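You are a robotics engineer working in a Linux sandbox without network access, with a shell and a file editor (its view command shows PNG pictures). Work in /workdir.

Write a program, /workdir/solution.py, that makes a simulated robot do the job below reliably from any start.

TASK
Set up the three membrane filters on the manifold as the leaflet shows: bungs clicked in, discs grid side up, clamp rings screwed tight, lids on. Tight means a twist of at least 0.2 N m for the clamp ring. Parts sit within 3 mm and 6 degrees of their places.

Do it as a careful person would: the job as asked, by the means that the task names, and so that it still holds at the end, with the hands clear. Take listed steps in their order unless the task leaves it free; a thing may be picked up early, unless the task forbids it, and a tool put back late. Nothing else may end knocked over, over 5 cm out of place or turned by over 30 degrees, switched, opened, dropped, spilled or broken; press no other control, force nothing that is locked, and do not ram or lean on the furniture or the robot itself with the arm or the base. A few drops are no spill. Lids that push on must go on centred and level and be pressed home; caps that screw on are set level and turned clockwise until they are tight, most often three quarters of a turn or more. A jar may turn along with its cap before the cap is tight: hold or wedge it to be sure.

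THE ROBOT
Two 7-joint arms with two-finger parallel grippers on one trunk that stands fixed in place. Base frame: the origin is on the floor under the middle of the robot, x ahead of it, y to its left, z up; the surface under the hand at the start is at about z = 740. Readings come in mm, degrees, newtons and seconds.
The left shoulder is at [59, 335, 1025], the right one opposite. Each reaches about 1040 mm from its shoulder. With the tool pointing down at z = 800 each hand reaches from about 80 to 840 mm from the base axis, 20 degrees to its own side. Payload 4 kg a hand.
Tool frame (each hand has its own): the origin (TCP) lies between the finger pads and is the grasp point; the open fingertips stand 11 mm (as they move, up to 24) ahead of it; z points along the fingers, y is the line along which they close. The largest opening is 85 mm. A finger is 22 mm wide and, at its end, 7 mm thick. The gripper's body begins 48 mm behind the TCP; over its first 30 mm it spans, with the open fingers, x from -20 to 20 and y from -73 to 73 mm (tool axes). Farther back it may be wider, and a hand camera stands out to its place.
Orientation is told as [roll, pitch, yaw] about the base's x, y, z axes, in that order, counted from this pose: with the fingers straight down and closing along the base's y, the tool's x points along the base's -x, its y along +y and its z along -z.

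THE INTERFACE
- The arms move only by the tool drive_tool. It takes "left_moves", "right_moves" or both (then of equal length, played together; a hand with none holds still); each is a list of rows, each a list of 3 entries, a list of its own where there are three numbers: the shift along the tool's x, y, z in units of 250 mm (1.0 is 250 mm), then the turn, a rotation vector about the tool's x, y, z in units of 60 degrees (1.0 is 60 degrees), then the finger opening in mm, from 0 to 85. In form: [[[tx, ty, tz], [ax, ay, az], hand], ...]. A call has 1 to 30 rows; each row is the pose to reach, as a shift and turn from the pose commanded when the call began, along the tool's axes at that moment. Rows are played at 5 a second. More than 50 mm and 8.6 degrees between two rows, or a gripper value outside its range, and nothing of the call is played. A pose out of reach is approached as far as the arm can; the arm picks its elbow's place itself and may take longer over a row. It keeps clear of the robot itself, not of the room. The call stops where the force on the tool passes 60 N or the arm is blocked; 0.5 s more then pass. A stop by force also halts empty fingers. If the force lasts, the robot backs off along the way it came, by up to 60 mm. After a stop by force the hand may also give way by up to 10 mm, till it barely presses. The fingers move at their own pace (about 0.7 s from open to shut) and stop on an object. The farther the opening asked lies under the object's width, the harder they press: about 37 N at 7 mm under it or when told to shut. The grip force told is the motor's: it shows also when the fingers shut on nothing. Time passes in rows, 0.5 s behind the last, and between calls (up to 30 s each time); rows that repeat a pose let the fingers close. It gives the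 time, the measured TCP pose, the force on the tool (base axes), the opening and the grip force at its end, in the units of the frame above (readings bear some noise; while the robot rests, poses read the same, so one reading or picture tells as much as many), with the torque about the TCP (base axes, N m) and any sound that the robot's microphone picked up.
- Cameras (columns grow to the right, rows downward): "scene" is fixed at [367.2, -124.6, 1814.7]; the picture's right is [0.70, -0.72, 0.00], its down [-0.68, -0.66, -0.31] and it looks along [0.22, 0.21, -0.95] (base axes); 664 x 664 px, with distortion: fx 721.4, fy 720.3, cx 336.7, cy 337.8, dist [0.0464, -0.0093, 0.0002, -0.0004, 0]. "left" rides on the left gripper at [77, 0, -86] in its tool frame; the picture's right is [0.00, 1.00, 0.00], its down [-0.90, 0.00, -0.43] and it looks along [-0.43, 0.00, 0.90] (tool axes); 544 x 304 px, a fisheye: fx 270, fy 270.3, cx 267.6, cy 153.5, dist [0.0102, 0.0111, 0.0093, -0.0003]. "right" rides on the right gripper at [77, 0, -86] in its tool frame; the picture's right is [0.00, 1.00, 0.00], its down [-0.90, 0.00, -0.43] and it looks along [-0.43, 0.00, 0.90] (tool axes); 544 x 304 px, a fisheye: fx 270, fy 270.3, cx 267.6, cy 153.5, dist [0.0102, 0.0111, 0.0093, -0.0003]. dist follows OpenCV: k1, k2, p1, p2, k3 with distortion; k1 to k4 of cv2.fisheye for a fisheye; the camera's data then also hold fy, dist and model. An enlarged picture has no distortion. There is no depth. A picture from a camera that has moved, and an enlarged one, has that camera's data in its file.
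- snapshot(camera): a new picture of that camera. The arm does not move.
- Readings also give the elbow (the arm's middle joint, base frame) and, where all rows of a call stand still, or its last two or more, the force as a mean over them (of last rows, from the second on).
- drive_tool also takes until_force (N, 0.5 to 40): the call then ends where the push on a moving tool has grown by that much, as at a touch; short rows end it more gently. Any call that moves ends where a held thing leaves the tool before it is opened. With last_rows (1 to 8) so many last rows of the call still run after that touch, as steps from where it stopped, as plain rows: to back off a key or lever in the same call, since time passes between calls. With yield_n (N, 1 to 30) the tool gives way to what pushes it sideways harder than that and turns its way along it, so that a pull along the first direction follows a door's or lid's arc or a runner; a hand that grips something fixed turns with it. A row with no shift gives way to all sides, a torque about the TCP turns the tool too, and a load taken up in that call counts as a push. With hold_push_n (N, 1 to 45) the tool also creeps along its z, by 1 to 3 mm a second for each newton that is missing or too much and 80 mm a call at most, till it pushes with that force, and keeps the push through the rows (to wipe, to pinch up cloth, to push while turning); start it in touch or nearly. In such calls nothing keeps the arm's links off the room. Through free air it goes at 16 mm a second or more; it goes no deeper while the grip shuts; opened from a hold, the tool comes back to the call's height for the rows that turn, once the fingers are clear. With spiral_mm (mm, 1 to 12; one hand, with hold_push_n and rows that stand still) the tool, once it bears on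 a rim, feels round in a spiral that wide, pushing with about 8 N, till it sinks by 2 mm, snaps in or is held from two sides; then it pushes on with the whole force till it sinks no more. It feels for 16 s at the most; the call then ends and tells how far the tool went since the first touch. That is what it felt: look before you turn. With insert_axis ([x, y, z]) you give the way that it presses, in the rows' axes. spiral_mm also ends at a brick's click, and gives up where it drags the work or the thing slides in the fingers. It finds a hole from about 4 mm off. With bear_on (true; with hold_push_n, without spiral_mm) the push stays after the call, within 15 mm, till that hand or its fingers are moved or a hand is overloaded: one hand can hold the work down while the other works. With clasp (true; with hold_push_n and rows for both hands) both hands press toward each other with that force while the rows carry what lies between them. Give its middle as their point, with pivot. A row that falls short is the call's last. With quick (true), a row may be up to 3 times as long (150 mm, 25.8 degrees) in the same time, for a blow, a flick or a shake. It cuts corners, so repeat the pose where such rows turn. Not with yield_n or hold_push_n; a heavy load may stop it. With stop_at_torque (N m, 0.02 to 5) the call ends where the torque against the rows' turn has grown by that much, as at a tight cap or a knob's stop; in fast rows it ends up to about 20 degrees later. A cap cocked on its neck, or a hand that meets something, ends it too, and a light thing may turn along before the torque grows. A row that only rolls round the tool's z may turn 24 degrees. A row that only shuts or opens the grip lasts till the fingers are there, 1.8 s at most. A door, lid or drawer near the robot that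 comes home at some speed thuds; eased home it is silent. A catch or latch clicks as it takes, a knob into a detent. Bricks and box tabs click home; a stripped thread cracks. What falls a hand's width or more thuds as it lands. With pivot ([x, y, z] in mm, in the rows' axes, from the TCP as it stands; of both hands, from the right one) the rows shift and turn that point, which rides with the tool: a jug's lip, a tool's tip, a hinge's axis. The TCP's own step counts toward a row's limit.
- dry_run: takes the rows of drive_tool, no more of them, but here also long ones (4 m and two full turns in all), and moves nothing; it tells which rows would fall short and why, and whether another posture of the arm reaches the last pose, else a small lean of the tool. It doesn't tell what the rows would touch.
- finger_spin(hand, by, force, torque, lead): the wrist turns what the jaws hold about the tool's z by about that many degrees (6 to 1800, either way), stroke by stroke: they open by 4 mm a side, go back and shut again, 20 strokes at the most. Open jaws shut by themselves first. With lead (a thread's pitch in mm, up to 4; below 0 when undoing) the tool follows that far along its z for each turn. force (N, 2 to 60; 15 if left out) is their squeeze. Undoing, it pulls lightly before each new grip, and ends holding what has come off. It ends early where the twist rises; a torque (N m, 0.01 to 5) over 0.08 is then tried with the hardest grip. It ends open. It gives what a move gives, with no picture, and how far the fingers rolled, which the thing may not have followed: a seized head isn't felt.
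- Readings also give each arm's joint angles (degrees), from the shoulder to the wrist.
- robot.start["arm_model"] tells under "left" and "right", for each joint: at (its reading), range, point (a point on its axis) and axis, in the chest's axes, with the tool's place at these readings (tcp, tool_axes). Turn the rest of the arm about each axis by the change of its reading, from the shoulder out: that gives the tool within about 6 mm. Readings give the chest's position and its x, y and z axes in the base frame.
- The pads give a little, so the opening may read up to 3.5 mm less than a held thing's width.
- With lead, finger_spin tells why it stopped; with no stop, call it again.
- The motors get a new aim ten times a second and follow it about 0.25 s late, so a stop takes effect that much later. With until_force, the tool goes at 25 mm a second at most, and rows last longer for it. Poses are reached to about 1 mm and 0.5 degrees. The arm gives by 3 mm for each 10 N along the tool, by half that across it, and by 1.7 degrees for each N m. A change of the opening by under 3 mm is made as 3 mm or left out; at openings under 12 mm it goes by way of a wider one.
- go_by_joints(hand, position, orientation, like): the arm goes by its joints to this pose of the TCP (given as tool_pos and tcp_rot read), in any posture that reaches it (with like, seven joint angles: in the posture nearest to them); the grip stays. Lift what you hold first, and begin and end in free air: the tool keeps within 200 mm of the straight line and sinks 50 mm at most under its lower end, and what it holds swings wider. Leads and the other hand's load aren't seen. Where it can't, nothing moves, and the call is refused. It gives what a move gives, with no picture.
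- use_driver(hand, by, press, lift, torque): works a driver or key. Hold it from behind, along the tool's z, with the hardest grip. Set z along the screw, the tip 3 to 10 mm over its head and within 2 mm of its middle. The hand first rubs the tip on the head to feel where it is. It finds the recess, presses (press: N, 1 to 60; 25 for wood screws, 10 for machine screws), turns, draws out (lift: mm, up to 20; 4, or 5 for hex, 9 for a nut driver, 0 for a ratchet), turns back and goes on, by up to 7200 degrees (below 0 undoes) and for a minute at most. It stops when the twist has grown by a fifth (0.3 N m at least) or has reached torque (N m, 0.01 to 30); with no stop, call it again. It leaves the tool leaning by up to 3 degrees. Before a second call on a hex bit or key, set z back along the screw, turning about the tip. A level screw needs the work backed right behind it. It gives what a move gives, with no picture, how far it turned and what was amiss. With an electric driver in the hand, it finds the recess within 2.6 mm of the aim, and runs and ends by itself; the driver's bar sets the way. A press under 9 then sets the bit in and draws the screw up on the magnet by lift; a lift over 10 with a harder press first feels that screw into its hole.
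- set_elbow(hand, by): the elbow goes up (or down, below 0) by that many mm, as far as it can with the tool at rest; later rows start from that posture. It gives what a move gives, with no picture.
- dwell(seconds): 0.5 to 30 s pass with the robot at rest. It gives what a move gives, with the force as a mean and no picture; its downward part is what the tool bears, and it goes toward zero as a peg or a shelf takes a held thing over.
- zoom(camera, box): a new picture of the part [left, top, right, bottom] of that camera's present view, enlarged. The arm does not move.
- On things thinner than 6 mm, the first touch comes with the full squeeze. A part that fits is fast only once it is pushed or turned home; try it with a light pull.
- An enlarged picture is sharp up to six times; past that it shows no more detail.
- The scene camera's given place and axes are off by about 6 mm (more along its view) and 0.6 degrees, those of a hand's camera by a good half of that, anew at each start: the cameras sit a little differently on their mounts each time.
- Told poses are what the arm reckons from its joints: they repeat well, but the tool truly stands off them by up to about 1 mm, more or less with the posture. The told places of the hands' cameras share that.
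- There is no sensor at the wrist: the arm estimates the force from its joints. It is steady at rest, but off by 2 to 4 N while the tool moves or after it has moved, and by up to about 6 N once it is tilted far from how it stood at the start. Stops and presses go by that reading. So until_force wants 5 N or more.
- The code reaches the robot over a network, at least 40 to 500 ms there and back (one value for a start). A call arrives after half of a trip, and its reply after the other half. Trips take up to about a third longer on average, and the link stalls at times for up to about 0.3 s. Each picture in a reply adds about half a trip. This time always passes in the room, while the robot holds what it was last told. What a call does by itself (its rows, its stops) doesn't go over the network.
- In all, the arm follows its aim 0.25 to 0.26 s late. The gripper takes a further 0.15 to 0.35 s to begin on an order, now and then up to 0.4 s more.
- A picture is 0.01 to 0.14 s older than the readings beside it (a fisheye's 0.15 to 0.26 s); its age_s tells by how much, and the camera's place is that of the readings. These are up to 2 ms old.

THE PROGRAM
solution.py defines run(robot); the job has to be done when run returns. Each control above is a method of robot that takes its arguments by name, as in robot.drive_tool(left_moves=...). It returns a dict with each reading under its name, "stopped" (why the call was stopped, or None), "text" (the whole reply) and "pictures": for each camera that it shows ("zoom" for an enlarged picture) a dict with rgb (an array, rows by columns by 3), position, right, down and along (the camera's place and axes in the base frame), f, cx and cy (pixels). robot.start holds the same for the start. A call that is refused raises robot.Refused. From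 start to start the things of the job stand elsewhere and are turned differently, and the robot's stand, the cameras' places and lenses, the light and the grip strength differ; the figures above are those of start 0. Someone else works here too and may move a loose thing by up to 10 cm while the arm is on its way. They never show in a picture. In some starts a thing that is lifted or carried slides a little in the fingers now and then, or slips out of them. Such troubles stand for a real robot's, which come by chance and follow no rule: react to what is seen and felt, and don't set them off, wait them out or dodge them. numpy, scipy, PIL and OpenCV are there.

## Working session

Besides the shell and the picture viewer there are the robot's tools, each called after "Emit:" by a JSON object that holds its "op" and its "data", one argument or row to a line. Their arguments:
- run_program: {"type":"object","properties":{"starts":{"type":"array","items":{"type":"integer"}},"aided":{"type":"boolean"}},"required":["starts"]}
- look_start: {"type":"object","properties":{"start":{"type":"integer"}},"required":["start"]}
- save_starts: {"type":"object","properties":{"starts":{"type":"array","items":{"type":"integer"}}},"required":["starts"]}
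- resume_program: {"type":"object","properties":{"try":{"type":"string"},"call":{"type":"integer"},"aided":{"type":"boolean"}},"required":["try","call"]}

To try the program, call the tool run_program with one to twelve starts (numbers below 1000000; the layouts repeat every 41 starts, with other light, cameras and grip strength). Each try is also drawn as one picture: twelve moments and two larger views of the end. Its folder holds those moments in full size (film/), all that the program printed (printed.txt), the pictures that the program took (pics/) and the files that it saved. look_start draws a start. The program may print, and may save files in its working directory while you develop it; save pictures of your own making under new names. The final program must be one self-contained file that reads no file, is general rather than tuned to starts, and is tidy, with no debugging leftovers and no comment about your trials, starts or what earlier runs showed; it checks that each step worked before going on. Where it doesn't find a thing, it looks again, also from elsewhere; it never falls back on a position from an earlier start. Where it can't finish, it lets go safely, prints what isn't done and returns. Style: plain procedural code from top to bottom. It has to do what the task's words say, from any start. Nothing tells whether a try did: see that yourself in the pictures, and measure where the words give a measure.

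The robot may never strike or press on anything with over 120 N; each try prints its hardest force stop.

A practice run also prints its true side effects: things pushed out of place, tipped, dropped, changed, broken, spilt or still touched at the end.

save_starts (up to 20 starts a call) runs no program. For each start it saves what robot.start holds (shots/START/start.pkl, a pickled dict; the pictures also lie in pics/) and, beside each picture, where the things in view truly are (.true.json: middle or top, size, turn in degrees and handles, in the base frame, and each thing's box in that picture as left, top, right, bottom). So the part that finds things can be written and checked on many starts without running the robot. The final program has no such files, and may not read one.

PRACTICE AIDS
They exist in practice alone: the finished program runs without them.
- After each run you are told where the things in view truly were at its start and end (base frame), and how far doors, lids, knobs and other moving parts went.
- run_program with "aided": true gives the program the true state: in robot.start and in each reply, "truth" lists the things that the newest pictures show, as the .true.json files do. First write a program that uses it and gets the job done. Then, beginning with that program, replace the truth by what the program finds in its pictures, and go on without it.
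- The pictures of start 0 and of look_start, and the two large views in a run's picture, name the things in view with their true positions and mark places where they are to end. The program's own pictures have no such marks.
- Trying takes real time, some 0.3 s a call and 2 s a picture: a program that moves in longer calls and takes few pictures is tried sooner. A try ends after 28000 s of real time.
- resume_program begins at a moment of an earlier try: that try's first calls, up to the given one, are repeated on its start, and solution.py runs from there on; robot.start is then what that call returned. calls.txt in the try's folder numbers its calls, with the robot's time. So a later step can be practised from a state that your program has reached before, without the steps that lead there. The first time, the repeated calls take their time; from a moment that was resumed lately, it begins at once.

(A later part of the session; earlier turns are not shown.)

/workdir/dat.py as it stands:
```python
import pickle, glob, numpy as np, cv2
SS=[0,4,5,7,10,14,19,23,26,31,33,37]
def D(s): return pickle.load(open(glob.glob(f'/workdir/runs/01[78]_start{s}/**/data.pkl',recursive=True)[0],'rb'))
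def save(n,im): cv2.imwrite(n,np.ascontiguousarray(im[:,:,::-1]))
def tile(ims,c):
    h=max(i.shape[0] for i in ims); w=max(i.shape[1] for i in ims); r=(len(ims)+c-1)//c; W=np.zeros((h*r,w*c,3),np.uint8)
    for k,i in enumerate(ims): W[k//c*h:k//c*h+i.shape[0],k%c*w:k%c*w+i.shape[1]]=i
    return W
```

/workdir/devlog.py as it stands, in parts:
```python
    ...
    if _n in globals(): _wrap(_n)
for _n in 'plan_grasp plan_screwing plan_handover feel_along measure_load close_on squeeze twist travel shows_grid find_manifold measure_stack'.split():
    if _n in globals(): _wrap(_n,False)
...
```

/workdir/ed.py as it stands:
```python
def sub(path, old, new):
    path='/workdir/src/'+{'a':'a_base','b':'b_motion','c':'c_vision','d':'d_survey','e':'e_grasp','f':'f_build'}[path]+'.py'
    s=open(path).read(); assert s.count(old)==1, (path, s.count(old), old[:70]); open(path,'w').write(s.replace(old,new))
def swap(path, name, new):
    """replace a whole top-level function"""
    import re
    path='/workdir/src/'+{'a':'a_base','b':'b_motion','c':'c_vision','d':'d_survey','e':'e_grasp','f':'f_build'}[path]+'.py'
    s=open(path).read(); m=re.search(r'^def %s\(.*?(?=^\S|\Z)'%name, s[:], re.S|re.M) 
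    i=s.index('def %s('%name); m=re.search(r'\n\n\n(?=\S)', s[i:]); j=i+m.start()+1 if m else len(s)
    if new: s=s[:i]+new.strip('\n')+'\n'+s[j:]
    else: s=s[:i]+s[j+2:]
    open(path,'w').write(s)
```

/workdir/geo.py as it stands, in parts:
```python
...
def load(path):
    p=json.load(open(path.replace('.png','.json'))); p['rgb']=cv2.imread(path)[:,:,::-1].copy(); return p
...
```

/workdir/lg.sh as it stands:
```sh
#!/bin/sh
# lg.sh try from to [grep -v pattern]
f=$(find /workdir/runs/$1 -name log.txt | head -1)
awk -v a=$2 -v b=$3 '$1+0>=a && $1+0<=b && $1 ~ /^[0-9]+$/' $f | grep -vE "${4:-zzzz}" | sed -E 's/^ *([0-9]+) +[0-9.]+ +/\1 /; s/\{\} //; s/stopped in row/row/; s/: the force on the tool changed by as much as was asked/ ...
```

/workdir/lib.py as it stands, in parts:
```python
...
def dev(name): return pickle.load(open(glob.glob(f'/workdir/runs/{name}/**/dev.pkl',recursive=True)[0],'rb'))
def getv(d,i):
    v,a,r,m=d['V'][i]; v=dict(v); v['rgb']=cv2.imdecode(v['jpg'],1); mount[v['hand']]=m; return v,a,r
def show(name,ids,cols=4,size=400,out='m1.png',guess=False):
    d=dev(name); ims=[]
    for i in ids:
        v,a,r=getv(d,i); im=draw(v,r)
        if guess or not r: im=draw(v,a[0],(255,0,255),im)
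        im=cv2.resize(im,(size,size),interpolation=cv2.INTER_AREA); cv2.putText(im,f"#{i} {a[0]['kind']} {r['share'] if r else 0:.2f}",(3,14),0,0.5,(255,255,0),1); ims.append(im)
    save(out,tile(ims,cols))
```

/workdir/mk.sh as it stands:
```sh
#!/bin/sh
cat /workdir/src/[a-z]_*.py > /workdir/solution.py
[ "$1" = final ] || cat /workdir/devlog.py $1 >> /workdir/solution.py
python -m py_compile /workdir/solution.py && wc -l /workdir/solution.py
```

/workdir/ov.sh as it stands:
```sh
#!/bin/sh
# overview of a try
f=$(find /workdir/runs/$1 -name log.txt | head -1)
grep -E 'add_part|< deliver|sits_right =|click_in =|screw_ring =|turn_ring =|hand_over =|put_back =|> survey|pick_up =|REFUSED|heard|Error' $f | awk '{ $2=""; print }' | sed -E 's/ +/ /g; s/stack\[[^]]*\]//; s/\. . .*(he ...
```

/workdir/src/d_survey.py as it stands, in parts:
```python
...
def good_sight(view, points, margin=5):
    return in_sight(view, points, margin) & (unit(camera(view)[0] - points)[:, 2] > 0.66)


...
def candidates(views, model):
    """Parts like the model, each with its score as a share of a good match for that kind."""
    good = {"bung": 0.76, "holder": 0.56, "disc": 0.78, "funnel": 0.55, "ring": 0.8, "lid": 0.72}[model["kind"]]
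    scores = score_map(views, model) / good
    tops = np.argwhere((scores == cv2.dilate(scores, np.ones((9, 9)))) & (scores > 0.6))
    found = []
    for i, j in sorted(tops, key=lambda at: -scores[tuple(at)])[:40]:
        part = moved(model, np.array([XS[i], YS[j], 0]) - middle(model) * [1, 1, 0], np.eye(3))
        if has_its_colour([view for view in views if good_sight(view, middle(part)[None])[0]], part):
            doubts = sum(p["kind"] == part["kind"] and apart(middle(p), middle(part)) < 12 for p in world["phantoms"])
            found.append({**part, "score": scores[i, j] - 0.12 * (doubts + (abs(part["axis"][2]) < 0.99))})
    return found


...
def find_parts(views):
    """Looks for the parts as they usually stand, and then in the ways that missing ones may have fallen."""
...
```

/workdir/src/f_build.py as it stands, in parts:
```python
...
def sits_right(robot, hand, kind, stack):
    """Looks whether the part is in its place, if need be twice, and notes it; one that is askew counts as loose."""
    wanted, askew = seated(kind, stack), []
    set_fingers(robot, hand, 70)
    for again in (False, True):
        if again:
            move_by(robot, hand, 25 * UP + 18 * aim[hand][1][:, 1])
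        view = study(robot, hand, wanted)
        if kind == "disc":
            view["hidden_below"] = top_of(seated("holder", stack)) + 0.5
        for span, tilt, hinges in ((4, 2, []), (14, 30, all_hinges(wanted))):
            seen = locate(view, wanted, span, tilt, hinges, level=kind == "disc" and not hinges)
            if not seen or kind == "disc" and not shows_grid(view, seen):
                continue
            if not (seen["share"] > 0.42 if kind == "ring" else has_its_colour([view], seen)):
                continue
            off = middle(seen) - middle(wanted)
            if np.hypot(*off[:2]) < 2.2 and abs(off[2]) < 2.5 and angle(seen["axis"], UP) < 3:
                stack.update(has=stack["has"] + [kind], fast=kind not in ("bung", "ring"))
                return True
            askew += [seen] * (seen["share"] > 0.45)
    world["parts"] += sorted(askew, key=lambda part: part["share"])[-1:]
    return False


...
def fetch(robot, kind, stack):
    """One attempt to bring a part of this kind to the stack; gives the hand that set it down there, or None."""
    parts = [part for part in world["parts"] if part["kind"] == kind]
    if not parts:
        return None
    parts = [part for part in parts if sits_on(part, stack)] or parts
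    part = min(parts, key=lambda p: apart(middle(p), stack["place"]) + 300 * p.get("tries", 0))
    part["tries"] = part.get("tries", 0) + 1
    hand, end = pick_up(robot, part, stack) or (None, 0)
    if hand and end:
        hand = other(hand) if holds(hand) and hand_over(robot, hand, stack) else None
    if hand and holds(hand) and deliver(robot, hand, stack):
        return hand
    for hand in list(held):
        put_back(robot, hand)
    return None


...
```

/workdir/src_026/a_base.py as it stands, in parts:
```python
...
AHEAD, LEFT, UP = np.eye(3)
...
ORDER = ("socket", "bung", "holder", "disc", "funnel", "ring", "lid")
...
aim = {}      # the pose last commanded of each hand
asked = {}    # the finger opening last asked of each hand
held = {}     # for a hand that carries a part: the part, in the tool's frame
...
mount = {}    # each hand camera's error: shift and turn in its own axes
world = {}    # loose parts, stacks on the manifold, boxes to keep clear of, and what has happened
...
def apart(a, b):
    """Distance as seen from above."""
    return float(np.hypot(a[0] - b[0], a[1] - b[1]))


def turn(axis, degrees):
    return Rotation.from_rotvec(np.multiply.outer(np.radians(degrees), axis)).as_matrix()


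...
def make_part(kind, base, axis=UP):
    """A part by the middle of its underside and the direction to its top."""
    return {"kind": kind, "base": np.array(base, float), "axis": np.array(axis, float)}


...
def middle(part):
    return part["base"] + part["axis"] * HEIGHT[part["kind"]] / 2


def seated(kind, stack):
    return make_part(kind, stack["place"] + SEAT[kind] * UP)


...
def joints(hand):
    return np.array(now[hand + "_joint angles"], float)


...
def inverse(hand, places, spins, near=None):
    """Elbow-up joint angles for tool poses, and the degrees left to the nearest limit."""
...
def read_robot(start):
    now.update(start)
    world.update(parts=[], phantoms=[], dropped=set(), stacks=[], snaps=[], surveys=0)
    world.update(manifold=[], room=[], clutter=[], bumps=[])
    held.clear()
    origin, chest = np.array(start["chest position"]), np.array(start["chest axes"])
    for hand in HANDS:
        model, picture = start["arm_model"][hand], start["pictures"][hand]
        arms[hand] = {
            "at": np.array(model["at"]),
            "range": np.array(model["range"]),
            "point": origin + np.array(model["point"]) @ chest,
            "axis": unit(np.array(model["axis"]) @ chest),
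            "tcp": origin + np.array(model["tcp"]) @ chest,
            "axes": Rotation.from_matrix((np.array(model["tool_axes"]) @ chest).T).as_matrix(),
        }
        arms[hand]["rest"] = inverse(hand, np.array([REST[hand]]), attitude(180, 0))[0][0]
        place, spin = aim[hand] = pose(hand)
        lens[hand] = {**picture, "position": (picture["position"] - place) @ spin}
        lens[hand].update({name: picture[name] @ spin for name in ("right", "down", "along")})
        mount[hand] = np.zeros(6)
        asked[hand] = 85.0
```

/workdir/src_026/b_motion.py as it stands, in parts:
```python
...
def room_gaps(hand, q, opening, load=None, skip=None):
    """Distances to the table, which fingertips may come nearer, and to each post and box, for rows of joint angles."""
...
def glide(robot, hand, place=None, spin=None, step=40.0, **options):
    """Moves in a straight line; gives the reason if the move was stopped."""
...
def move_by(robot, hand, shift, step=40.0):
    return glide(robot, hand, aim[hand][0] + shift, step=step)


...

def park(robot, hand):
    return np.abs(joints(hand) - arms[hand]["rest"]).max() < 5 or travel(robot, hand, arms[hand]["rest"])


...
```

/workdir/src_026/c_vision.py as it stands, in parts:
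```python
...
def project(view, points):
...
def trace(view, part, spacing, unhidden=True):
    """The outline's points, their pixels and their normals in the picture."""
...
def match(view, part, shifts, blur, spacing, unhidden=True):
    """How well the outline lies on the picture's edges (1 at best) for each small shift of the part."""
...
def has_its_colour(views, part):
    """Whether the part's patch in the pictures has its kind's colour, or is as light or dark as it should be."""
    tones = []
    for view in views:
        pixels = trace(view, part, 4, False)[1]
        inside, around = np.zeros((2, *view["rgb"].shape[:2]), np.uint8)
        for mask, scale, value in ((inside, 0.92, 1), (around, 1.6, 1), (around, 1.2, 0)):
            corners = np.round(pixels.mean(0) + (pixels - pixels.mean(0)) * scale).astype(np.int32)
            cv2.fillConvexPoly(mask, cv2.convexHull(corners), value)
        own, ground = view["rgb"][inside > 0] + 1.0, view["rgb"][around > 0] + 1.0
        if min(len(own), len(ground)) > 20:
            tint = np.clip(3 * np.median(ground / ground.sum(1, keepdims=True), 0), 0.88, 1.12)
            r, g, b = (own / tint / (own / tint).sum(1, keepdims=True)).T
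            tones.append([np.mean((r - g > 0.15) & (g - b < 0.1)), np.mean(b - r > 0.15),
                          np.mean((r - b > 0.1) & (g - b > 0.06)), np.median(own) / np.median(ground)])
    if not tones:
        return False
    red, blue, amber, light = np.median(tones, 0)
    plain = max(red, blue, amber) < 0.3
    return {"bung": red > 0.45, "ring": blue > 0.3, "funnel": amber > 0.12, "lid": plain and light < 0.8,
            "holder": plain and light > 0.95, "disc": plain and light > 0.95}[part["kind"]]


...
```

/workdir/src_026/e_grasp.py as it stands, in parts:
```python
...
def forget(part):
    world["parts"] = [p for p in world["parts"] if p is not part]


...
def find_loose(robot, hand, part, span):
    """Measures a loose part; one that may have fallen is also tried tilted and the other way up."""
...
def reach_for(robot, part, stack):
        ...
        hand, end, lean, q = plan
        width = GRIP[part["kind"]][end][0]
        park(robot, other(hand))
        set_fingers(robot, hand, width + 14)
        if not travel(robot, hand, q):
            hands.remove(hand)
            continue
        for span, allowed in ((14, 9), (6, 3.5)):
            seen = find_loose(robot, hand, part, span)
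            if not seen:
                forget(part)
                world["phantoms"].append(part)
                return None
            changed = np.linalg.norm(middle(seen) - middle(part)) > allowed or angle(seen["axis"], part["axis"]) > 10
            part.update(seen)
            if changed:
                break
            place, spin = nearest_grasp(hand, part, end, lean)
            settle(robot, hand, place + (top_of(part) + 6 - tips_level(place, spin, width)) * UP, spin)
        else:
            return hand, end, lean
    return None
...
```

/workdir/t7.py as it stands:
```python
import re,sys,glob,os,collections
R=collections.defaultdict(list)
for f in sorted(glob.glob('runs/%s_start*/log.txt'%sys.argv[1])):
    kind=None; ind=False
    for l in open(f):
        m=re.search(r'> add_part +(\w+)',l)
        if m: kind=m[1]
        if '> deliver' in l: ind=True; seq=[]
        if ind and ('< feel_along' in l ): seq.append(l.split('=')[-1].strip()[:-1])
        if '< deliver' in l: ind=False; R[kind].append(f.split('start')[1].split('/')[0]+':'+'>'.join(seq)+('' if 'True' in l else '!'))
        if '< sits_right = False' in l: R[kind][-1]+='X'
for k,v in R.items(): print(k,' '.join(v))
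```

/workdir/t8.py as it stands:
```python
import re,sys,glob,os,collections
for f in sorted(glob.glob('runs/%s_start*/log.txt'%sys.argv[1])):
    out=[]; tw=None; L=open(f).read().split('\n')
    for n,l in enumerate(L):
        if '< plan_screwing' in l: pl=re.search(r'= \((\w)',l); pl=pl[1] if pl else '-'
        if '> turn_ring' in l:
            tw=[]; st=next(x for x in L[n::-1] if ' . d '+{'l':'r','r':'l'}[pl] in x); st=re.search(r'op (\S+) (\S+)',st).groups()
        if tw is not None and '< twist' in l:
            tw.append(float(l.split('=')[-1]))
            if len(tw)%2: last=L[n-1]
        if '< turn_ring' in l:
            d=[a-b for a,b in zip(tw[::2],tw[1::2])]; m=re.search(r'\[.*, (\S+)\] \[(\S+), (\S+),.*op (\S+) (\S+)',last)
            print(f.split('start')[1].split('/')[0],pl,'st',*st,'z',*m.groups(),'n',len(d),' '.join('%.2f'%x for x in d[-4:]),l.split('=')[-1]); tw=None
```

```bash
cd /workdir; cat > odd.sh <<'E'
#!/bin/sh
# only the steps of a batch that didn't go straight through
for f in /workdir/runs/$1_start*; do n=$(basename $f); ./ov.sh $n | grep -E 'survey;|False|put_back|REFUSED|Error|heard: [^s]|hand_over' | grep -v '^2 survey_room;[0-9]* survey_room$' | sed "s/^/${n#*start}: /; s/;[0-9]* add_part=None//" | cut -c1-${W:-420}; done
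E
chmod +x odd.sh; ./odd.sh 029; python t7.py 029 | tr ' ' '\n' | grep -E '^[a-z]|>' | tr '\n' ' '; echo; python t8.py 029 | awk '{print $1,$13,$(NF-1),$NF}' | tr '\n' ';'
```

```text
142: 214 add_part holder ;229 pick_up=(left,1);258 hand_over=True;269 deliver=True;272 sits_right=True
142: 303 add_part holder ;318 pick_up=(left,1);343 hand_over=True;357 deliver=True;360 sits_right=True
143: 173 add_part bung ;187 pick_up=(left,0);188 put_back=None;188 survey;215 sits_right=False;217 survey;243 sits_right=False;261 pick_up=(left,1);279 hand_over=True;294 deliver=True;297 sits_right=True;310 heard: snap;311 click_in=True
143: 341 add_part holder ;354 pick_up=(left,0);356 heard: thud STOP stopped (left hand): the held thing lef;356 deliver=False;357 put_back=None;357 survey;383 sits_right=False;398 pick_up=(left,1);425 hand_over=True;438 deliver=True;441 sits_right=True
143: 617 add_part funnel ;624 pick_up=None;624 survey;653 sits_right=False;669 pick_up=(right,0);679 deliver=True;682 sits_right=True
144: 397 add_part funnel ;404 pick_up=None;404 survey;434 sits_right=False;450 pick_up=(right,0);461 deliver=True;464 sits_right=True
146: 406 add_part funnel ;413 pick_up=None;413 survey;441 sits_right=False;449 pick_up=None;449 survey;477 sits_right=False;485 pick_up=None;485 survey;513 sits_right=False;521 pick_up=None;521 survey;549 sits_right=False;557 pick_up=None;557 survey;585 sits_right=False;593 pick_up=None;593 survey;621 sits_right=False
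146: 623 add_part funnel ;630 pick_up=None;630 survey;658 sits_right=False;675 pick_up=(right,0);685 deliver=True;688 sits_right=True
146: 920 add_part lid ;935 pick_up=(left,0);945 deliver=True;948 sits_right=True;959 sits_right=False
146: 964 add_part funnel ;979 pick_up=(right,0);991 deliver=True;997 sits_right=False;997 survey;1025 sits_right=True
147: 281 add_part holder ;296 pick_up=(left,0);297 put_back=None;297 survey;326 sits_right=False;335 pick_up=None;335 survey;363 sits_right=False;378 pick_up=(left,0);390 deliver=True;393 sits_right=True
152: 133 add_part bung ;145 pick_up=(left,0);146 deliver=False;147 put_back=None;147 survey;174 sits_right=False;188 pick_up=(left,1);208 hand_over=True;236 deliver=True;239 sits_right=True;249 heard: snap;250 click_in=True
152: 349 add_part holder ;357 pick_up=None;357 survey;386 sits_right=False;403 pick_up=(left,0);423 deliver=True;426 sits_right=True
153: 365 add_part disc ;379 pick_up=(left,0);387 deliver=False;388 put_back=None;388 survey;415 sits_right=False;450 pick_up=(right,0);460 deliver=True;463 sits_right=True
154: 96 add_part bung ;103 pick_up=None;103 survey;131 sits_right=False;145 pick_up=(left,0);157 deliver=True;160 sits_right=True;170 heard: snap;171 click_in=True
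bung 142:0.1>0.6 142:-0.6>0.7 142:-0.2>0.4 143:-0.1>2.1 143:-0.1>2.4XX 143:0.0>1.3 144:-0.3>0.4 144:-0.0>2.0 144:-0.1>0.3 145:-0.3>0.9 145:-0.7>2.6 145:-0.0>1.8 146:-0.4>2.4 146:0.3>1.0 146:0.0>1.3 147:-0.4>1.6 147:-0.2>2.0 147:-0.4>2.0 148:-0.2>1.5 148:-0.2>0.7 148:-0.7>1.4 150:-0.0>1.8 150:0.0>2.3 150:0.0>2.1 151:0.1>0.3 151:-0.3>1.6 151:0.2>1.4 152:-0.4>0.1 152:-0.7>4.8>-0.0>3.4 152:-0.0>-0.4 153:-0.1>0.7 153:0.0>1.3 153:0.1>2.1X 154:-0.1>-0.4 154:-0.7>1.6 154:0.0>-0.3 holder 144:21.2>0.0 146:22.3>0.7 150:21.4>0.3 150:22.0>0.0 152:20.6>20.5>-0.1 disc funnel 153:4.5>-0.5 ring lid 
142 9 1.16 True;142 9 0.74 True;142 9 0.68 True;143 9 0.57 True;143 9 0.81 True;143 9 1.22 True;144 9 0.53 True;144 9 0.51 True;144 9 0.58 True;145 11 0.94 True;145 11 0.92 True;145 9 0.78 True;146 11 0.69 True;146 11 0.64 True;146 23 1.16 True;147 9 0.74 True;147 9 1.01 True;147 9 0.61 True;148 9 1.11 True;148 9 1.12 True;148 9 0.74 True;150 11 0.96 True;150 9 0.78 True;150 9 1.18 True;151 10 0.48 True;151 9 1.07 True;151 9 1.20 True;152 9 0.60 True;152 9 0.73 True;152 9 0.82 True;153 9 0.53 True;153 9 0.77 True;153 9 0.84 True;154 9 0.59 True;154 9 0.66 True;154 11 0.77 True;
```

View /workdir/runs/029_start146/film.png

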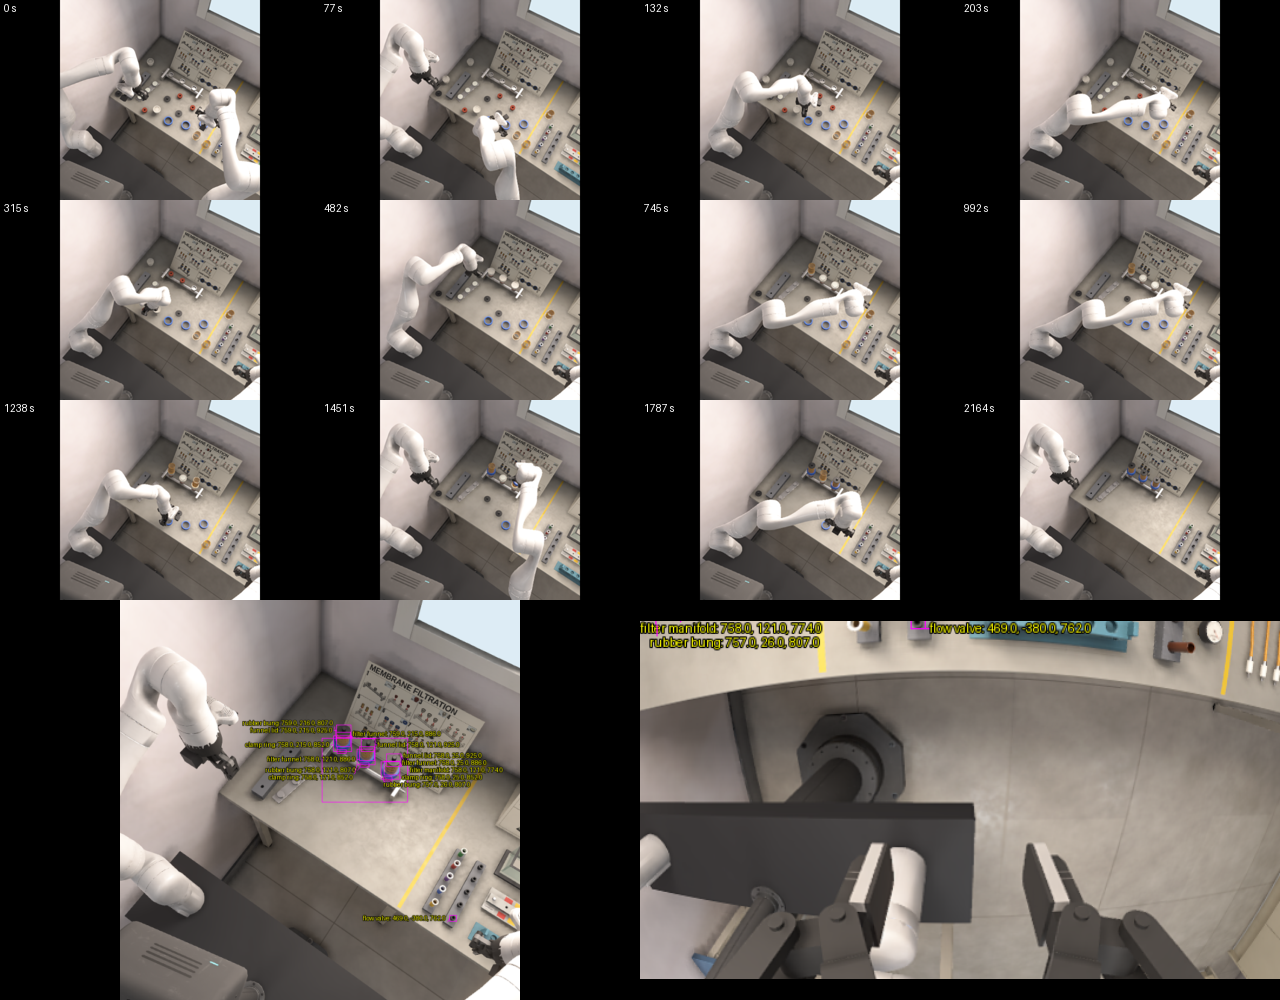

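```bash
cd /workdir; f=$(find runs/029_start146 -name log.txt); awk '$1>=406 && $1<=690 || $1>=955 && $1<=1026' $f | grep -E 'locate.*funnel|plan_grasp' | sed -E 's/^ *([0-9]+) +[0-9.]+ +/\1 /; s/\{\} //; s/\(\[[^)]*\)//; s/stack\[[^]]*\]//' | grep -E '= funnel@\[[0-9. -]+ (7[34]|80)[0-9]\.|funnel@\[[0-9. -]+ 740.0\]|^9[0-9][0-9]' | cut -c1-150 | head -44; for s in 143 144; do awk '/add_part funnel/{on=1} on' $(find runs/029_start$s -name log.txt) | grep -B4 -m1 'reach_for = None' | sed -E 's/^ *([0-9]+) +[0-9.]+ +/\1 /; s/\(\[[^)]*\)//' | cut -c1-150; done
```

```text
406 < plan_grasp funnel@[739.0 -263.0 740.0]^[0.0 0.0] sc1.12  (left,right) = (right,0,35,[21.1 63.1 0.0 43.2 35.4 80.2 -104.4])
413 < locate funnel@[739.0 -263.0 740.0]^[0.0 0.0] sc1.12 14 1 = funnel@[738.4 -263.6 739.4]^[-0.1 0.0] sh0.83 #80
443 < plan_grasp funnel@[739.0 -263.0 740.0]^[0.0 0.0] sc0.94  (left,right) = (right,0,35,[21.1 63.1 0.0 43.2 35.4 80.2 -104.4])
449 < locate funnel@[739.0 -263.0 740.0]^[0.0 0.0] sc0.94 14 1 = funnel@[738.4 -263.7 739.1]^[-0.1 0.0] sh0.83 #86
479 < plan_grasp funnel@[736.0 -263.0 740.0]^[0.0 0.0] sc0.88  (left,right) = (right,0,35,[21.2 62.6 0.0 44.3 35.4 79.7 -104.8])
485 < locate funnel@[736.0 -263.0 740.0]^[0.0 0.0] sc0.88 14 1 = funnel@[738.5 -263.6 739.5]^[-0.1 0.0] sh0.85 #92
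515 < plan_grasp funnel@[739.0 -263.0 740.0]^[0.0 0.0] sc0.78  (left,right) = (right,0,35,[21.1 63.1 0.0 43.2 35.4 80.2 -104.4])
521 < locate funnel@[739.0 -263.0 740.0]^[0.0 0.0] sc0.78 14 1 = funnel@[738.7 -263.7 739.5]^[-0.1 0.0] sh0.85 #98
551 < plan_grasp funnel@[739.0 -263.0 740.0]^[0.0 0.0] sc0.58  (left,right) = (right,0,35,[21.1 63.1 0.0 43.2 35.4 80.2 -104.4])
557 < locate funnel@[739.0 -263.0 740.0]^[0.0 0.0] sc0.58 14 1 = funnel@[738.5 -263.5 739.1]^[-0.1 0.0] sh0.85 #104
587 < plan_grasp funnel@[739.0 -263.0 740.0]^[0.0 0.0] sc0.51  (left,right) = (right,0,35,[21.1 63.1 0.0 43.2 35.4 80.2 -104.4])
593 < locate funnel@[739.0 -263.0 740.0]^[0.0 0.0] sc0.51 14 1 = funnel@[738.6 -263.8 739.0]^[-0.1 0.0] sh0.83 #110
660 < plan_grasp funnel@[739.0 -263.0 740.0]^[0.0 0.0] sc0.33  (left,right) = (right,0,24,[0.1 45.4 0.0 76.1 -18.8 39.0 42.5])
667 < locate funnel@[739.0 -263.0 740.0]^[0.0 0.0] sc0.33 14 1 = funnel@[738.4 -264.1 739.4]^[-0.3 -0.2] sh0.90 #124
670 < locate funnel@[738.4 -264.1 739.4]^[-0.3 -0.2] sh0.90 sc0.33 6 1 = funnel@[738.1 -264.0 739.8]^[-0.3 -0.2] sh0.89 #125
956 < locate funnel@[760.0 121.0 854.0]^[0.0 0.0] 4 2 () = None #159
956 < locate funnel@[760.0 121.0 854.0]^[0.0 0.0] 14 30  = funnel@[759.7 123.0 840.4]^[5.0 -3.8] sh0.46 #160
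959 < locate funnel@[760.0 121.0 854.0]^[0.0 0.0] 4 2 () = None #161
959 < locate funnel@[760.0 121.0 854.0]^[0.0 0.0] 14 30  = funnel@[754.9 121.8 845.7]^[8.5 -6.1] sh0.47 #162
964 < plan_grasp funnel@[478.0 -233.0 740.0]^[0.0 0.0] sc1.00  (left,right) = (right,0,35,[-3.6 45.6 0.0 82.1 -22.6 80.8 148.0])
971 < locate funnel@[478.0 -233.0 740.0]^[0.0 0.0] sc1.00 14 1 = funnel@[477.4 -234.2 739.5]^[-0.0 0.0] sh0.86 #165
974 < locate funnel@[477.4 -234.2 739.5]^[-0.0 0.0] sh0.86 sc1.00 6 1 = funnel@[477.8 -234.1 739.7]^[-0.1 0.1] sh0.86 #166
985 < locate funnel@[710.5 109.4 882.5]^[-0.1 -0.1] 5 4 = funnel@[711.1 108.3 882.2]^[-1.4 0.7] sh0.84 #167
985 < locate funnel@[710.5 109.4 882.5]^[-0.1 -0.1] 14 30  = funnel@[712.1 106.8 882.4]^[-2.3 2.1] sh0.85 #168
994 < locate funnel@[757.1 121.5 854.0]^[0.0 0.0] 4 2 () = funnel@[757.4 121.8 854.1]^[-0.3 0.1] sh0.90 #170
994 < locate funnel@[757.1 121.5 854.0]^[0.0 0.0] 14 30  = funnel@[747.7 122.3 854.9]^[8.8 -0.3] sh0.96 #171
997 < locate funnel@[757.1 121.5 854.0]^[0.0 0.0] 4 2 () = funnel@[757.4 121.6 853.7]^[-0.2 0.1] sh0.85 #172
997 < locate funnel@[757.1 121.5 854.0]^[0.0 0.0] 14 30  = funnel@[757.4 121.6 853.7]^[-0.2 0.1] sh0.85 #173
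```

```bash
cd /workdir; cat > t13.py <<'E'
from lib import *
import os,sys
def tones(view,part):
    pixels = trace(view, part, 4, False)[1]
    inside, around = np.zeros((2, *view["rgb"].shape[:2]), np.uint8)
    for mask, scale, value in ((inside, 0.92, 1), (around, 1.6, 1), (around, 1.2, 0)):
        corners = np.round(pixels.mean(0) + (pixels - pixels.mean(0)) * scale).astype(np.int32)
        cv2.fillConvexPoly(mask, cv2.convexHull(corners), value)
    own, ground = view["rgb"][inside > 0] + 1.0, view["rgb"][around > 0] + 1.0
    if min(len(own), len(ground)) <= 20: return None
    tint = np.clip(3 * np.median(ground / ground.sum(1, keepdims=True), 0), 0.88, 1.12)
    r, g, b = (own / tint / (own / tint).sum(1, keepdims=True)).T
    r0,g0,b0=(own/own.sum(1,keepdims=True)).T
    return [np.mean((r - g > 0.15) & (g - b < 0.1)), np.mean(b - r > 0.15), np.mean((r - b > 0.1) & (g - b > 0.06)), np.median(own) / np.median(ground),
            np.percentile(r-b,80),np.percentile(g-b,80),np.percentile(r0-b0,80),*tint]
if __name__=='__main__':
    rows=[]
    for p in sorted(glob.glob('runs/02[369]_start*')):
        name=os.path.basename(p); d=dev(name); last=None
        for i,(v,a,r,m) in enumerate(d['V']):
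            if r and v['id']!=last and r['kind']!='socket':
                v,a,r=getv(d,i); last=v['id']; t=tones(v,r)
                if t: rows.append((name,i,r['kind'],r['base'][2],r['share'],a[1],t,float(r['axis'][2])))
    pickle.dump(rows,open('/tmp/tones.pkl','wb'))
E
python t13.py; python - <<'E'
from lib import *
rows=pickle.load(open('/tmp/tones.pkl','rb'))
def grp(k,z,span): return 'table' if z<772 and span in(14,6,16) else 'seat' if span in (4,8) else 'held'
for kind in ORDER[1:]:
    for g in ('table','seat'):
        R=[r for r in rows if r[2]==kind and grp(kind,r[3],r[5])==g and r[4]>0.5]
        if not R: continue
        T=np.array([r[6] for r in R]); col={'bung':0,'ring':1,'funnel':2}.get(kind,3)
        o=np.argsort(T[:,col]*(-1 if kind=='lid' else 1))[:6]
        print(kind,g,len(R),'median %.2f'%np.median(T[:,col]),'worst',[(R[i][0][4:].replace('start',''),R[i][1],round(float(T[i,col]),2)) for i in o], 'plain max',np.sort(T[:,:3].max(1))[-3:] if col==3 else '')
show('029_start146',[80,124,170,171,160,165],3,330)
E
```

```text
bung table 260 median 1.00 worst [('8', 44, 0.47), ('8', 50, 0.52), ('8', 56, 0.57), ('8', 75, 0.6), ('8', 62, 0.6), ('15', 29, 0.77)] plain max 
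bung seat 222 median 0.99 worst [('0', 50, 0.64), ('153', 33, 0.81), ('18', 34, 0.88), ('0', 33, 0.88), ('145', 31, 0.89), ('150', 31, 0.9)] plain max 
holder table 202 median 1.44 worst [('152', 77, 1.03), ('26', 110, 1.03), ('8', 104, 1.06), ('13', 58, 1.07), ('145', 45, 1.09), ('4', 49, 1.09)] plain max [0. 0. 0.]
holder seat 338 median 1.37 worst [('4', 42, 0.63), ('4', 40, 0.66), ('18', 75, 0.68), ('18', 73, 0.69), ('8', 97, 0.76), ('8', 95, 0.76)] plain max [0.03 0.05 0.06]
disc table 219 median 1.67 worst [('12', 64, 1.07), ('12', 76, 1.11), ('154', 69, 1.12), ('4', 96, 1.3), ('0', 70, 1.3), ('146', 68, 1.32)] plain max [0. 0. 0.]
disc seat 115 median 1.49 worst [('148', 72, 1.22), ('5', 61, 1.29), ('5', 69, 1.32), ('11', 88, 1.33), ('153', 95, 1.35), ('18', 88, 1.36)] plain max [0. 0. 0.]
funnel table 218 median 0.82 worst [('146', 98, 0.07), ('146', 80, 0.07), ('146', 104, 0.07), ('146', 86, 0.07), ('146', 92, 0.07), ('146', 110, 0.07)] plain max 
funnel seat 426 median 0.44 worst [('7', 122, 0.07), ('154', 141, 0.07), ('13', 144, 0.07), ('11', 135, 0.07), ('0', 128, 0.07), ('5', 116, 0.08)] plain max 
ring table 716 median 0.46 worst [('11', 131, 0.32), ('11', 0, 0.32), ('16', 0, 0.32), ('154', 7, 0.32), ('154', 0, 0.32), ('144', 0, 0.33)] plain max 
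ring seat 95 median 0.26 worst [('146', 143, 0.15), ('13', 145, 0.2), ('11', 144, 0.21), ('154', 114, 0.21), ('5', 117, 0.21), ('154', 106, 0.21)] plain max 
lid table 217 median 0.45 worst [('145', 116, 0.56), ('8', 181, 0.54), ('8', 187, 0.54), ('8', 175, 0.53), ('14', 134, 0.53), ('142', 131, 0.53)] plain max [0. 0. 0.]
lid seat 228 median 0.49 worst [('0', 135, 0.64), ('146', 192, 0.62), ('146', 191, 0.6), ('0', 137, 0.59), ('26', 171, 0.59), ('146', 157, 0.59)] plain max [0. 0. 0.]
```

View /workdir/m1.png

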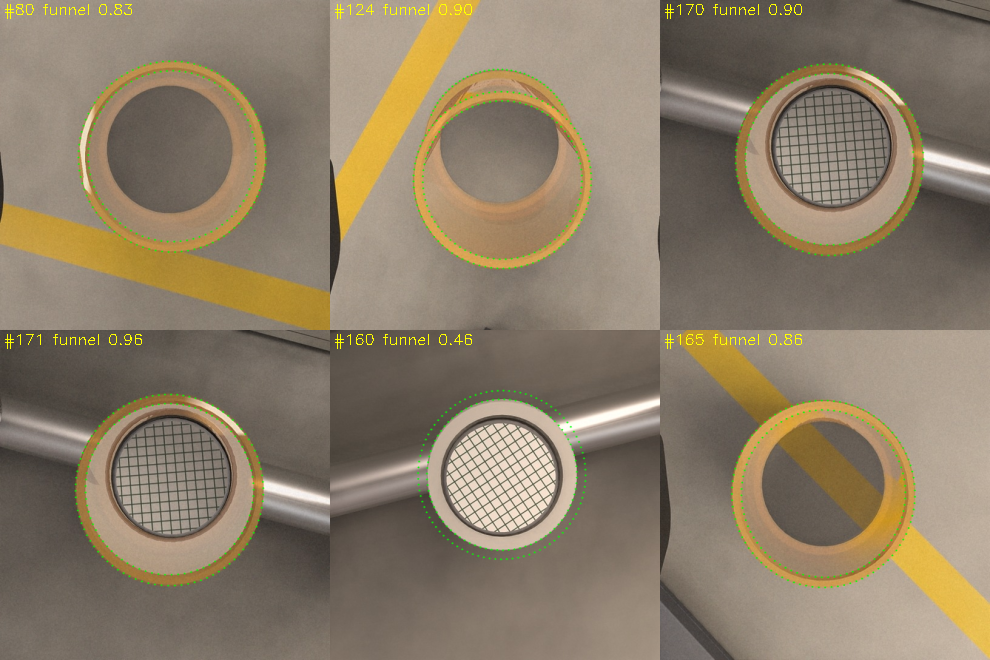

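```bash
cd /workdir; sed -i 's/(inside, 0.92, 1)/(inside, 0.99, 1)/' t13.py; python t13.py; python - <<'E'
from lib import *
rows=pickle.load(open('/tmp/tones.pkl','rb'))
def grp(k,z,span): return 'table' if z<772 and span in(14,6,16) else 'seat' if span in (4,8) else 'held'
for kind in ORDER[1:]:
    for g in ('table','seat'):
        R=[r for r in rows if r[2]==kind and grp(kind,r[3],r[5])==g and r[4]>0.5 and (g=='table' or r[5]==4 or kind in('lid','disc'))]
        if not R: continue
        T=np.array([r[6] for r in R]); col={'bung':0,'ring':1,'funnel':2}.get(kind,3)
        o=np.argsort(T[:,col]*(-1 if kind=='lid' else 1))[:7]
        print(kind,g,len(R),'median %.2f'%np.median(T[:,col]),'worst',' '.join('%s#%d:%.2f'%(R[i][0][:4]+R[i][0][9:],R[i][1],T[i,col]) for i in o))
E
```

```text
bung table 260 median 0.99 worst 023_8#44:0.47 023_8#50:0.51 023_8#56:0.56 023_8#75:0.59 023_8#62:0.59 023_8#41:0.75 026_15#29:0.75
bung seat 106 median 0.97 worst 029_153#33:0.78 023_18#34:0.85 026_0#33:0.85 029_145#31:0.86 029_150#31:0.86 023_18#36:0.86 026_26#40:0.89
holder table 202 median 1.44 worst 023_26#110:1.02 029_152#77:1.04 023_8#104:1.06 026_13#58:1.08 023_4#49:1.09 029_145#45:1.10 023_3#52:1.11
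holder seat 104 median 1.33 worst 026_9#43:0.95 029_148#48:1.15 029_148#42:1.19 029_145#43:1.19 029_150#49:1.19 029_150#37:1.20 026_0#39:1.21
disc table 219 median 1.64 worst 023_12#64:1.06 023_12#76:1.08 029_154#69:1.09 026_0#70:1.23 023_4#96:1.27 029_146#68:1.28 026_0#54:1.30
disc seat 115 median 1.47 worst 029_148#72:1.21 026_5#61:1.28 026_5#69:1.31 029_153#95:1.32 023_11#88:1.32 023_13#139:1.33 023_18#88:1.34
funnel table 218 median 0.82 worst 029_146#80:0.18 029_146#86:0.18 029_146#98:0.18 029_146#104:0.18 029_146#110:0.18 029_146#92:0.19 029_146#124:0.37
funnel seat 106 median 0.79 worst 029_146#170:0.20 029_146#172:0.24 023_13#153:0.24 026_13#103:0.25 026_5#83:0.25 029_146#129:0.26 029_154#94:0.26
ring table 716 median 0.53 worst 023_11#131:0.41 023_11#0:0.41 026_16#0:0.42 029_154#7:0.42 026_15#7:0.42 029_144#7:0.42 029_154#0:0.42
ring seat 93 median 0.31 worst 029_146#143:0.20 026_13#145:0.24 023_11#144:0.26 026_5#117:0.26 029_154#114:0.26 029_154#106:0.26 029_154#122:0.27
lid table 217 median 0.45 worst 029_145#116:0.56 023_8#181:0.54 023_8#175:0.53 023_8#187:0.53 029_142#131:0.53 026_10#116:0.52 026_14#134:0.52
lid seat 228 median 0.49 worst 026_0#135:0.64 029_146#192:0.61 029_146#191:0.60 026_26#171:0.59 029_146#157:0.59 026_0#137:0.59 029_146#164:0.56
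```

```bash
cd /workdir; python - <<'E'
from ed import *
sub('c','(inside, 0.92, 1)','(inside, 0.99, 1)')
sub('c','''    return {"bung": red > 0.45, "ring": blue > 0.3, "funnel": amber > 0.12, "lid": plain and light < 0.8,
            "holder": plain and light > 0.95, "disc": plain and light > 0.95}[part["kind"]]''','''    return {"bung": red > 0.4, "ring": blue > 0.3, "funnel": amber > 0.11, "lid": plain and light < 0.8,
            "holder": plain and light > 0.85, "disc": plain and light > 0.85}[part["kind"]]''')
sub('a','''def seated(kind, stack):''','''def times_listed(part, others):
    """How many of the others are of this part's kind and at its spot."""
    return sum(p["kind"] == part["kind"] and apart(middle(p), middle(part)) < 12 for p in others)


def seated(kind, stack):''')
sub('a','world.update(parts=[], phantoms=[], dropped','world.update(parts=[], phantoms=[], tried=[], dropped')
sub('d','''            doubts = sum(p["kind"] == part["kind"] and apart(middle(p), middle(part)) < 12 for p in world["phantoms"])
            found.append({**part, "score": scores[i, j] - 0.12 * (doubts + (abs(part["axis"][2]) < 0.99))})
''','''            doubts = times_listed(part, world["phantoms"]) + (abs(part["axis"][2]) < 0.99)
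            found.append({**part, "score": scores[i, j] - 0.12 * doubts})
''')
sub('f','''300 * p.get("tries", 0))
    part["tries"] = part.get("tries", 0) + 1
''','''300 * times_listed(p, world["tried"]))
    world["tried"].append(dict(part))
''')
sub('b','''def park(robot, hand):''','''def step_aside(robot, hand):
    """Moves the hand up and a little to the side that has most room, for another view."""
    place, spin = aim[hand]
    places = place + 25 * UP + 20 * turn(UP, np.arange(0, 360, 45)) @ AHEAD
    q, slack = inverse(hand, places, spin, joints(hand))
    room = room_gaps(hand, q, asked[hand])[:, 1:].min(1)
    glide(robot, hand, places[np.argmax(room + 3 * np.minimum(slack, 0))])


def park(robot, hand):''')
sub('f','''            move_by(robot, hand, 25 * UP + 18 * aim[hand][1][:, 1])
''','''            step_aside(robot, hand)
''')
sub('e','''            seen = find_loose(robot, hand, part, span)
            if not seen:
                forget(part)''','''            seen = find_loose(robot, hand, part, span)
            if not seen:
                step_aside(robot, hand)
                seen = find_loose(robot, hand, part, 14)
            if not seen:
                forget(part)''')
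E
sed -i 's/measure_load close_on/step_aside measure_load close_on/' devlog.py
for a in "029_start147 281 378" "029_start152 349 403" "029_start153 379 450" "029_start143 187 261"; do echo "== $a"; W=140 ./lg.sh $a '\. [dg] |travel|14 30|6 30|[0-9]v (14|6) 3|hover|sits_right|review|survey|> |measure_stack|@\[[0-9. -]+ (788|794|796|850)\.0\]|find_|< (fetch|reach)' | head -12; done
```

```text
== 029_start147 281 378
281 < add_part = None
281 < plan_grasp holder@[319.0 472.0 742.0]^[0.0 0.0] stack[585.7 109.1 0.0] (left,right) = (left,0,-14,[-29.1 23.7 0.0 116.6 -0.3 53.8 -0.7
288 < locate holder@[319.0 472.0 742.0]^[0.0 0.0] 14 1 = holder@[318.8 469.3 745.2]^[0.2 0.0] sh0.77 #44
291 < locate holder@[318.8 469.3 745.2]^[0.2 0.0] sh0.77 6 1 = holder@[319.1 469.3 745.2]^[0.1 -0.1] sh0.66 #45
294 < feel_along left [319.0 469.0 811.4] [-0.0 -0.0 -1.0] (4,0) 8 = -0.14
295 < close_on left holder@[319.1 469.3 745.2]^[0.1 -0.1] sh0.66 0 = True
296 < pick_up = (left,0)
297 < put_back = None
328 < plan_grasp holder@[464.7 -347.0 754.2]^[77.0 0.0] stack[585.7 108.9 0.0] (left,right) = (right,0,45,[8.6 59.0 0.0 56.4 15.9 102.5 -25.
335 < locate holder@[464.7 -347.0 754.2]^[77.0 0.0] 14 1 = None #51
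335 < locate holder@[521.3 -347.0 767.2]^[-77.0 -0.0]v 14 3 = None #53
335 < pick_up = None
== 029_start152 349 403
349 < add_part = None
349 < plan_grasp holder@[374.1 610.8 754.2]^[9.7 -73.7] stack[530.6 76.9 0.0] (left,right) = (left,0,45,[-9.6 28.4 0.0 121.4 51.0 43.0 47.4]
357 < locate holder@[374.1 610.8 754.2]^[9.7 -73.7] 14 1 = None #68
357 < locate holder@[383.9 555.2 767.2]^[-9.7 73.7]v 14 3 = None #70
357 < pick_up = None
388 < plan_grasp holder@[289.0 544.0 742.0]^[0.0 0.0] stack[530.5 77.0 0.0] (left,right) = (left,0,-14,[-30.0 19.2 0.0 124.5 20.5 41.9 59.0]
395 < locate holder@[289.0 544.0 742.0]^[0.0 0.0] 14 1 = holder@[285.8 551.6 739.2]^[0.1 -0.4] sh0.75 #76
398 < locate holder@[285.8 551.6 739.2]^[0.1 -0.4] sh0.75 6 1 = holder@[286.0 551.3 739.5]^[-0.1 0.1] sh0.71 #77
401 < feel_along left [285.6 551.6 805.7] [-0.0 -0.0 -1.0] (4,0) 8 = -0.94
402 < close_on left holder@[286.0 551.3 739.5]^[-0.1 0.1] sh0.71 0 = True
403 < pick_up = (left,0)
== 029_start153 379 450
379 < pick_up = (left,0)
384 < locate disc@[601.8 10.5 881.1]^[0.2 0.2] 5 4 = disc@[601.8 11.0 881.5]^[0.8 0.2] sh0.66 #72
384 < measure_load left = 0.86
387 < deliver = False
388 < put_back = None
412 < shows_grid disc@[622.8 -1.8 850.1]^[1.1 0.1] sh0.65 = True
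412 < shows_grid disc@[626.2 3.3 842.5]^[-12.2 -20.6] sh0.78 = True
415 < shows_grid disc@[627.0 -0.0 846.7]^[-12.3 -9.6] sh0.60 = True
417 < plan_grasp disc@[626.2 3.3 842.5]^[-12.2 -20.6] sh0.78 stack[622.7 -1.7 0.0] (left,right) = (right,0,0,[23.4 38.5 0.0 79.0 -20.0 44.1 
424 < locate disc@[626.2 3.3 842.5]^[-12.2 -20.6] sh0.78 14 1 = disc@[625.2 1.3 851.3]^[-12.3 -20.3] sh0.43 #80
424 < shows_grid disc@[623.2 -0.3 858.2]^[10.4 1.9] sh0.59 = True
424 < plan_grasp disc@[623.2 -0.3 858.2]^[10.4 1.9] sh0.59 stack[622.7 -1.7 0.0] (left,right) = (right,0,12,[30.3 53.2 0.0 42.6 0.5 82.9 -20
== 029_start143 187 261
187 < pick_up = (left,0)
188 < put_back = None
245 < plan_grasp bung@[478.6 514.9 753.1]^[-47.7 38.4] stack[581.9 67.7 0.0] (left,right) = (left,1,75,[-8.5 45.8 0.0 82.2 22.9 74.2 37.8])
251 < locate bung@[478.6 514.9 753.1]^[-47.7 38.4] 14 1 = bung@[477.6 514.7 753.2]^[-47.8 38.2] sh0.35 #38
251 < locate bung@[459.4 531.1 759.9]^[47.7 -38.4]v 14 3 = None #40
254 < locate bung@[477.9 515.4 753.0]^[-52.4 32.9] sh0.61 6 1 = bung@[478.1 515.8 753.1]^[-52.4 32.9] sh0.66 #41
254 < locate bung@[457.3 529.5 760.2]^[52.4 -32.9]v 6 3 = None #43
259 < feel_along left [484.9 510.8 766.9] [-0.0 -0.0 -1.0] (4,0) 8 = -0.65
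260 < close_on left bung@[478.1 515.8 753.1]^[-52.4 32.9] sh0.66 1 = True
261 < pick_up = (left,1)
261 < plan_handover left stack[581.9 67.7 0.0] = ([15.8 40.6 0.0 72.6 -48.8 77.4 -87.5],[-9.4 30.1 0.0 95.7 -60.3 79.7 20.6],0)
```

```bash
cd /workdir; ./mk.sh; cat > t14.py <<'E'
from lib import *
import os,sys
for p in sorted(glob.glob(sys.argv[1])):
    name=os.path.basename(p); d=dev(name); views,m,stacks=d['S'][1]
    world.update(parts=[],phantoms=[],dropped=set(),stacks=stacks); held.clear(); mount['left']=m
    for s,t in zip(stacks,d['world']['stacks']): s['place']=t['place']
    find_parts([dict(v) for v in views]); P=world['parts']
    low=sorted(P,key=lambda p:p['score'])[:2]
    print(name[9:],len(P),' '.join('%s(%d,%d)%s%.2f'%(p['kind'],*middle(p)[:2],'' if p['axis'][2]>.99 else 'v' if p['axis'][2]<-.99 else '~',p['score']) for p in low),end=' | ',flush=True)
E
(python t14.py 'runs/029_start*' > /tmp/a.txt &  python t14.py 'runs/026_start*' > /tmp/b.txt; wait); cat /tmp/a.txt; echo; cat /tmp/b.txt
```

```text
1636 /workdir/solution.py
142 18 holder(550,466)0.77 lid(559,-53)0.95 | 143 18 disc(385,343)0.87 disc(313,343)0.90 | 144 18 ring(592,-242)0.86 disc(418,295)0.96 | 145 18 disc(274,304)0.87 lid(316,112)0.87 | 146 18 holder(556,460)0.88 funnel(478,-233)0.90 | 147 18 funnel(454,-131)0.74 bung(304,541)0.76 | 148 18 disc(337,289)0.80 holder(331,442)0.84 | 150 18 holder(568,448)0.88 lid(349,-137)0.91 | 151 18 holder(319,448)0.87 disc(271,292)0.89 | 152 18 holder(367,571)~0.67 lid(268,-137)0.87 | 153 18 ring(631,-236)0.98 funnel(712,-176)1.00 | 154 18 lid(718,-176)0.81 ring(634,-140)0.94 | 
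0 18 ring(742,-227)0.88 holder(691,466)0.88 | 10 18 holder(307,502)0.70 holder(385,511)0.87 | 13 18 holder(400,442)0.84 funnel(376,-236)0.86 | 14 18 bung(385,451)0.91 funnel(589,-221)0.96 | 15 18 bung(376,436)0.86 ring(274,-203)0.94 | 16 18 ring(583,-218)0.95 holder(562,451)0.95 | 17 18 disc(283,289)0.84 ring(262,-203)0.87 | 26 18 disc(265,286)0.79 holder(241,403)0.79 | 5 18 disc(349,283)0.87 holder(586,445)0.92 | 6 18 bung(337,484)0.87 funnel(529,-104)0.87 | 7 18 bung(358,436)0.84 funnel(508,-197)0.94 | 9 18 disc(265,283)0.79 funnel(538,-209)0.83 | 
```

```bash
cd /workdir; for f in runs/02[369]_start*; do echo -n "${f#*start}:"; grep find_room $(find $f -name log.txt) | sed -E 's/.*\[500.0 ([0-9.]+) 1000.0\].*/\1/' | awk '{printf "%d/",$1-200}'; echo -n " "; done; echo; python - <<'E'
from lib import *
d=dev('029_start152'); ims=[]
for k in (1,):
    views,m,stacks=d['S'][k]; mount['left']=m
    part=make_part('holder',(286,551.3,739.5))
    for v in views:
        if good_sight(v,middle(part)[None])[0]:
            c=project(v,middle(part)).astype(int); im=np.pad(v['rgb'],((40,40),(40,40),(0,0)))[c[1]:c[1]+80,c[0]:c[0]+80]
            print(v['tool'][0],match(dict(v),part,np.zeros((1,3)),1.0,5,False)); ims.append(cv2.resize(im,(240,240)))
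save('m1.png',tile(ims,4))
E
```

```text
1:514/506/ 11:553/556/ 12:559/550/ 13:503/506/ 18:511/505/ 2:506/508/ 26:511/506/ 3:514/508/ 4:559/556/ 6:557/557/ 8:602/607/ 9:503/506/ 0:503/500/ 10:550/556/ 13:503/506/ 14:508/508/ 15:499/499/ 16:500/499/ 17:508/508/ 26:511/506/ 5:506/505/ 6:557/556/ 7:509/503/ 9:503/506/ 142:508/506/ 143:557/557/ 144:499/499/ 145:503/505/ 146:500/500/ 147:602/607/ 148:505/506/ 150:610/605/ 151:509/508/ 152:611/608/ 153:502/500/ 154:500/500/ 
[ 399.5  319.8 1040.2] [0.46]
```

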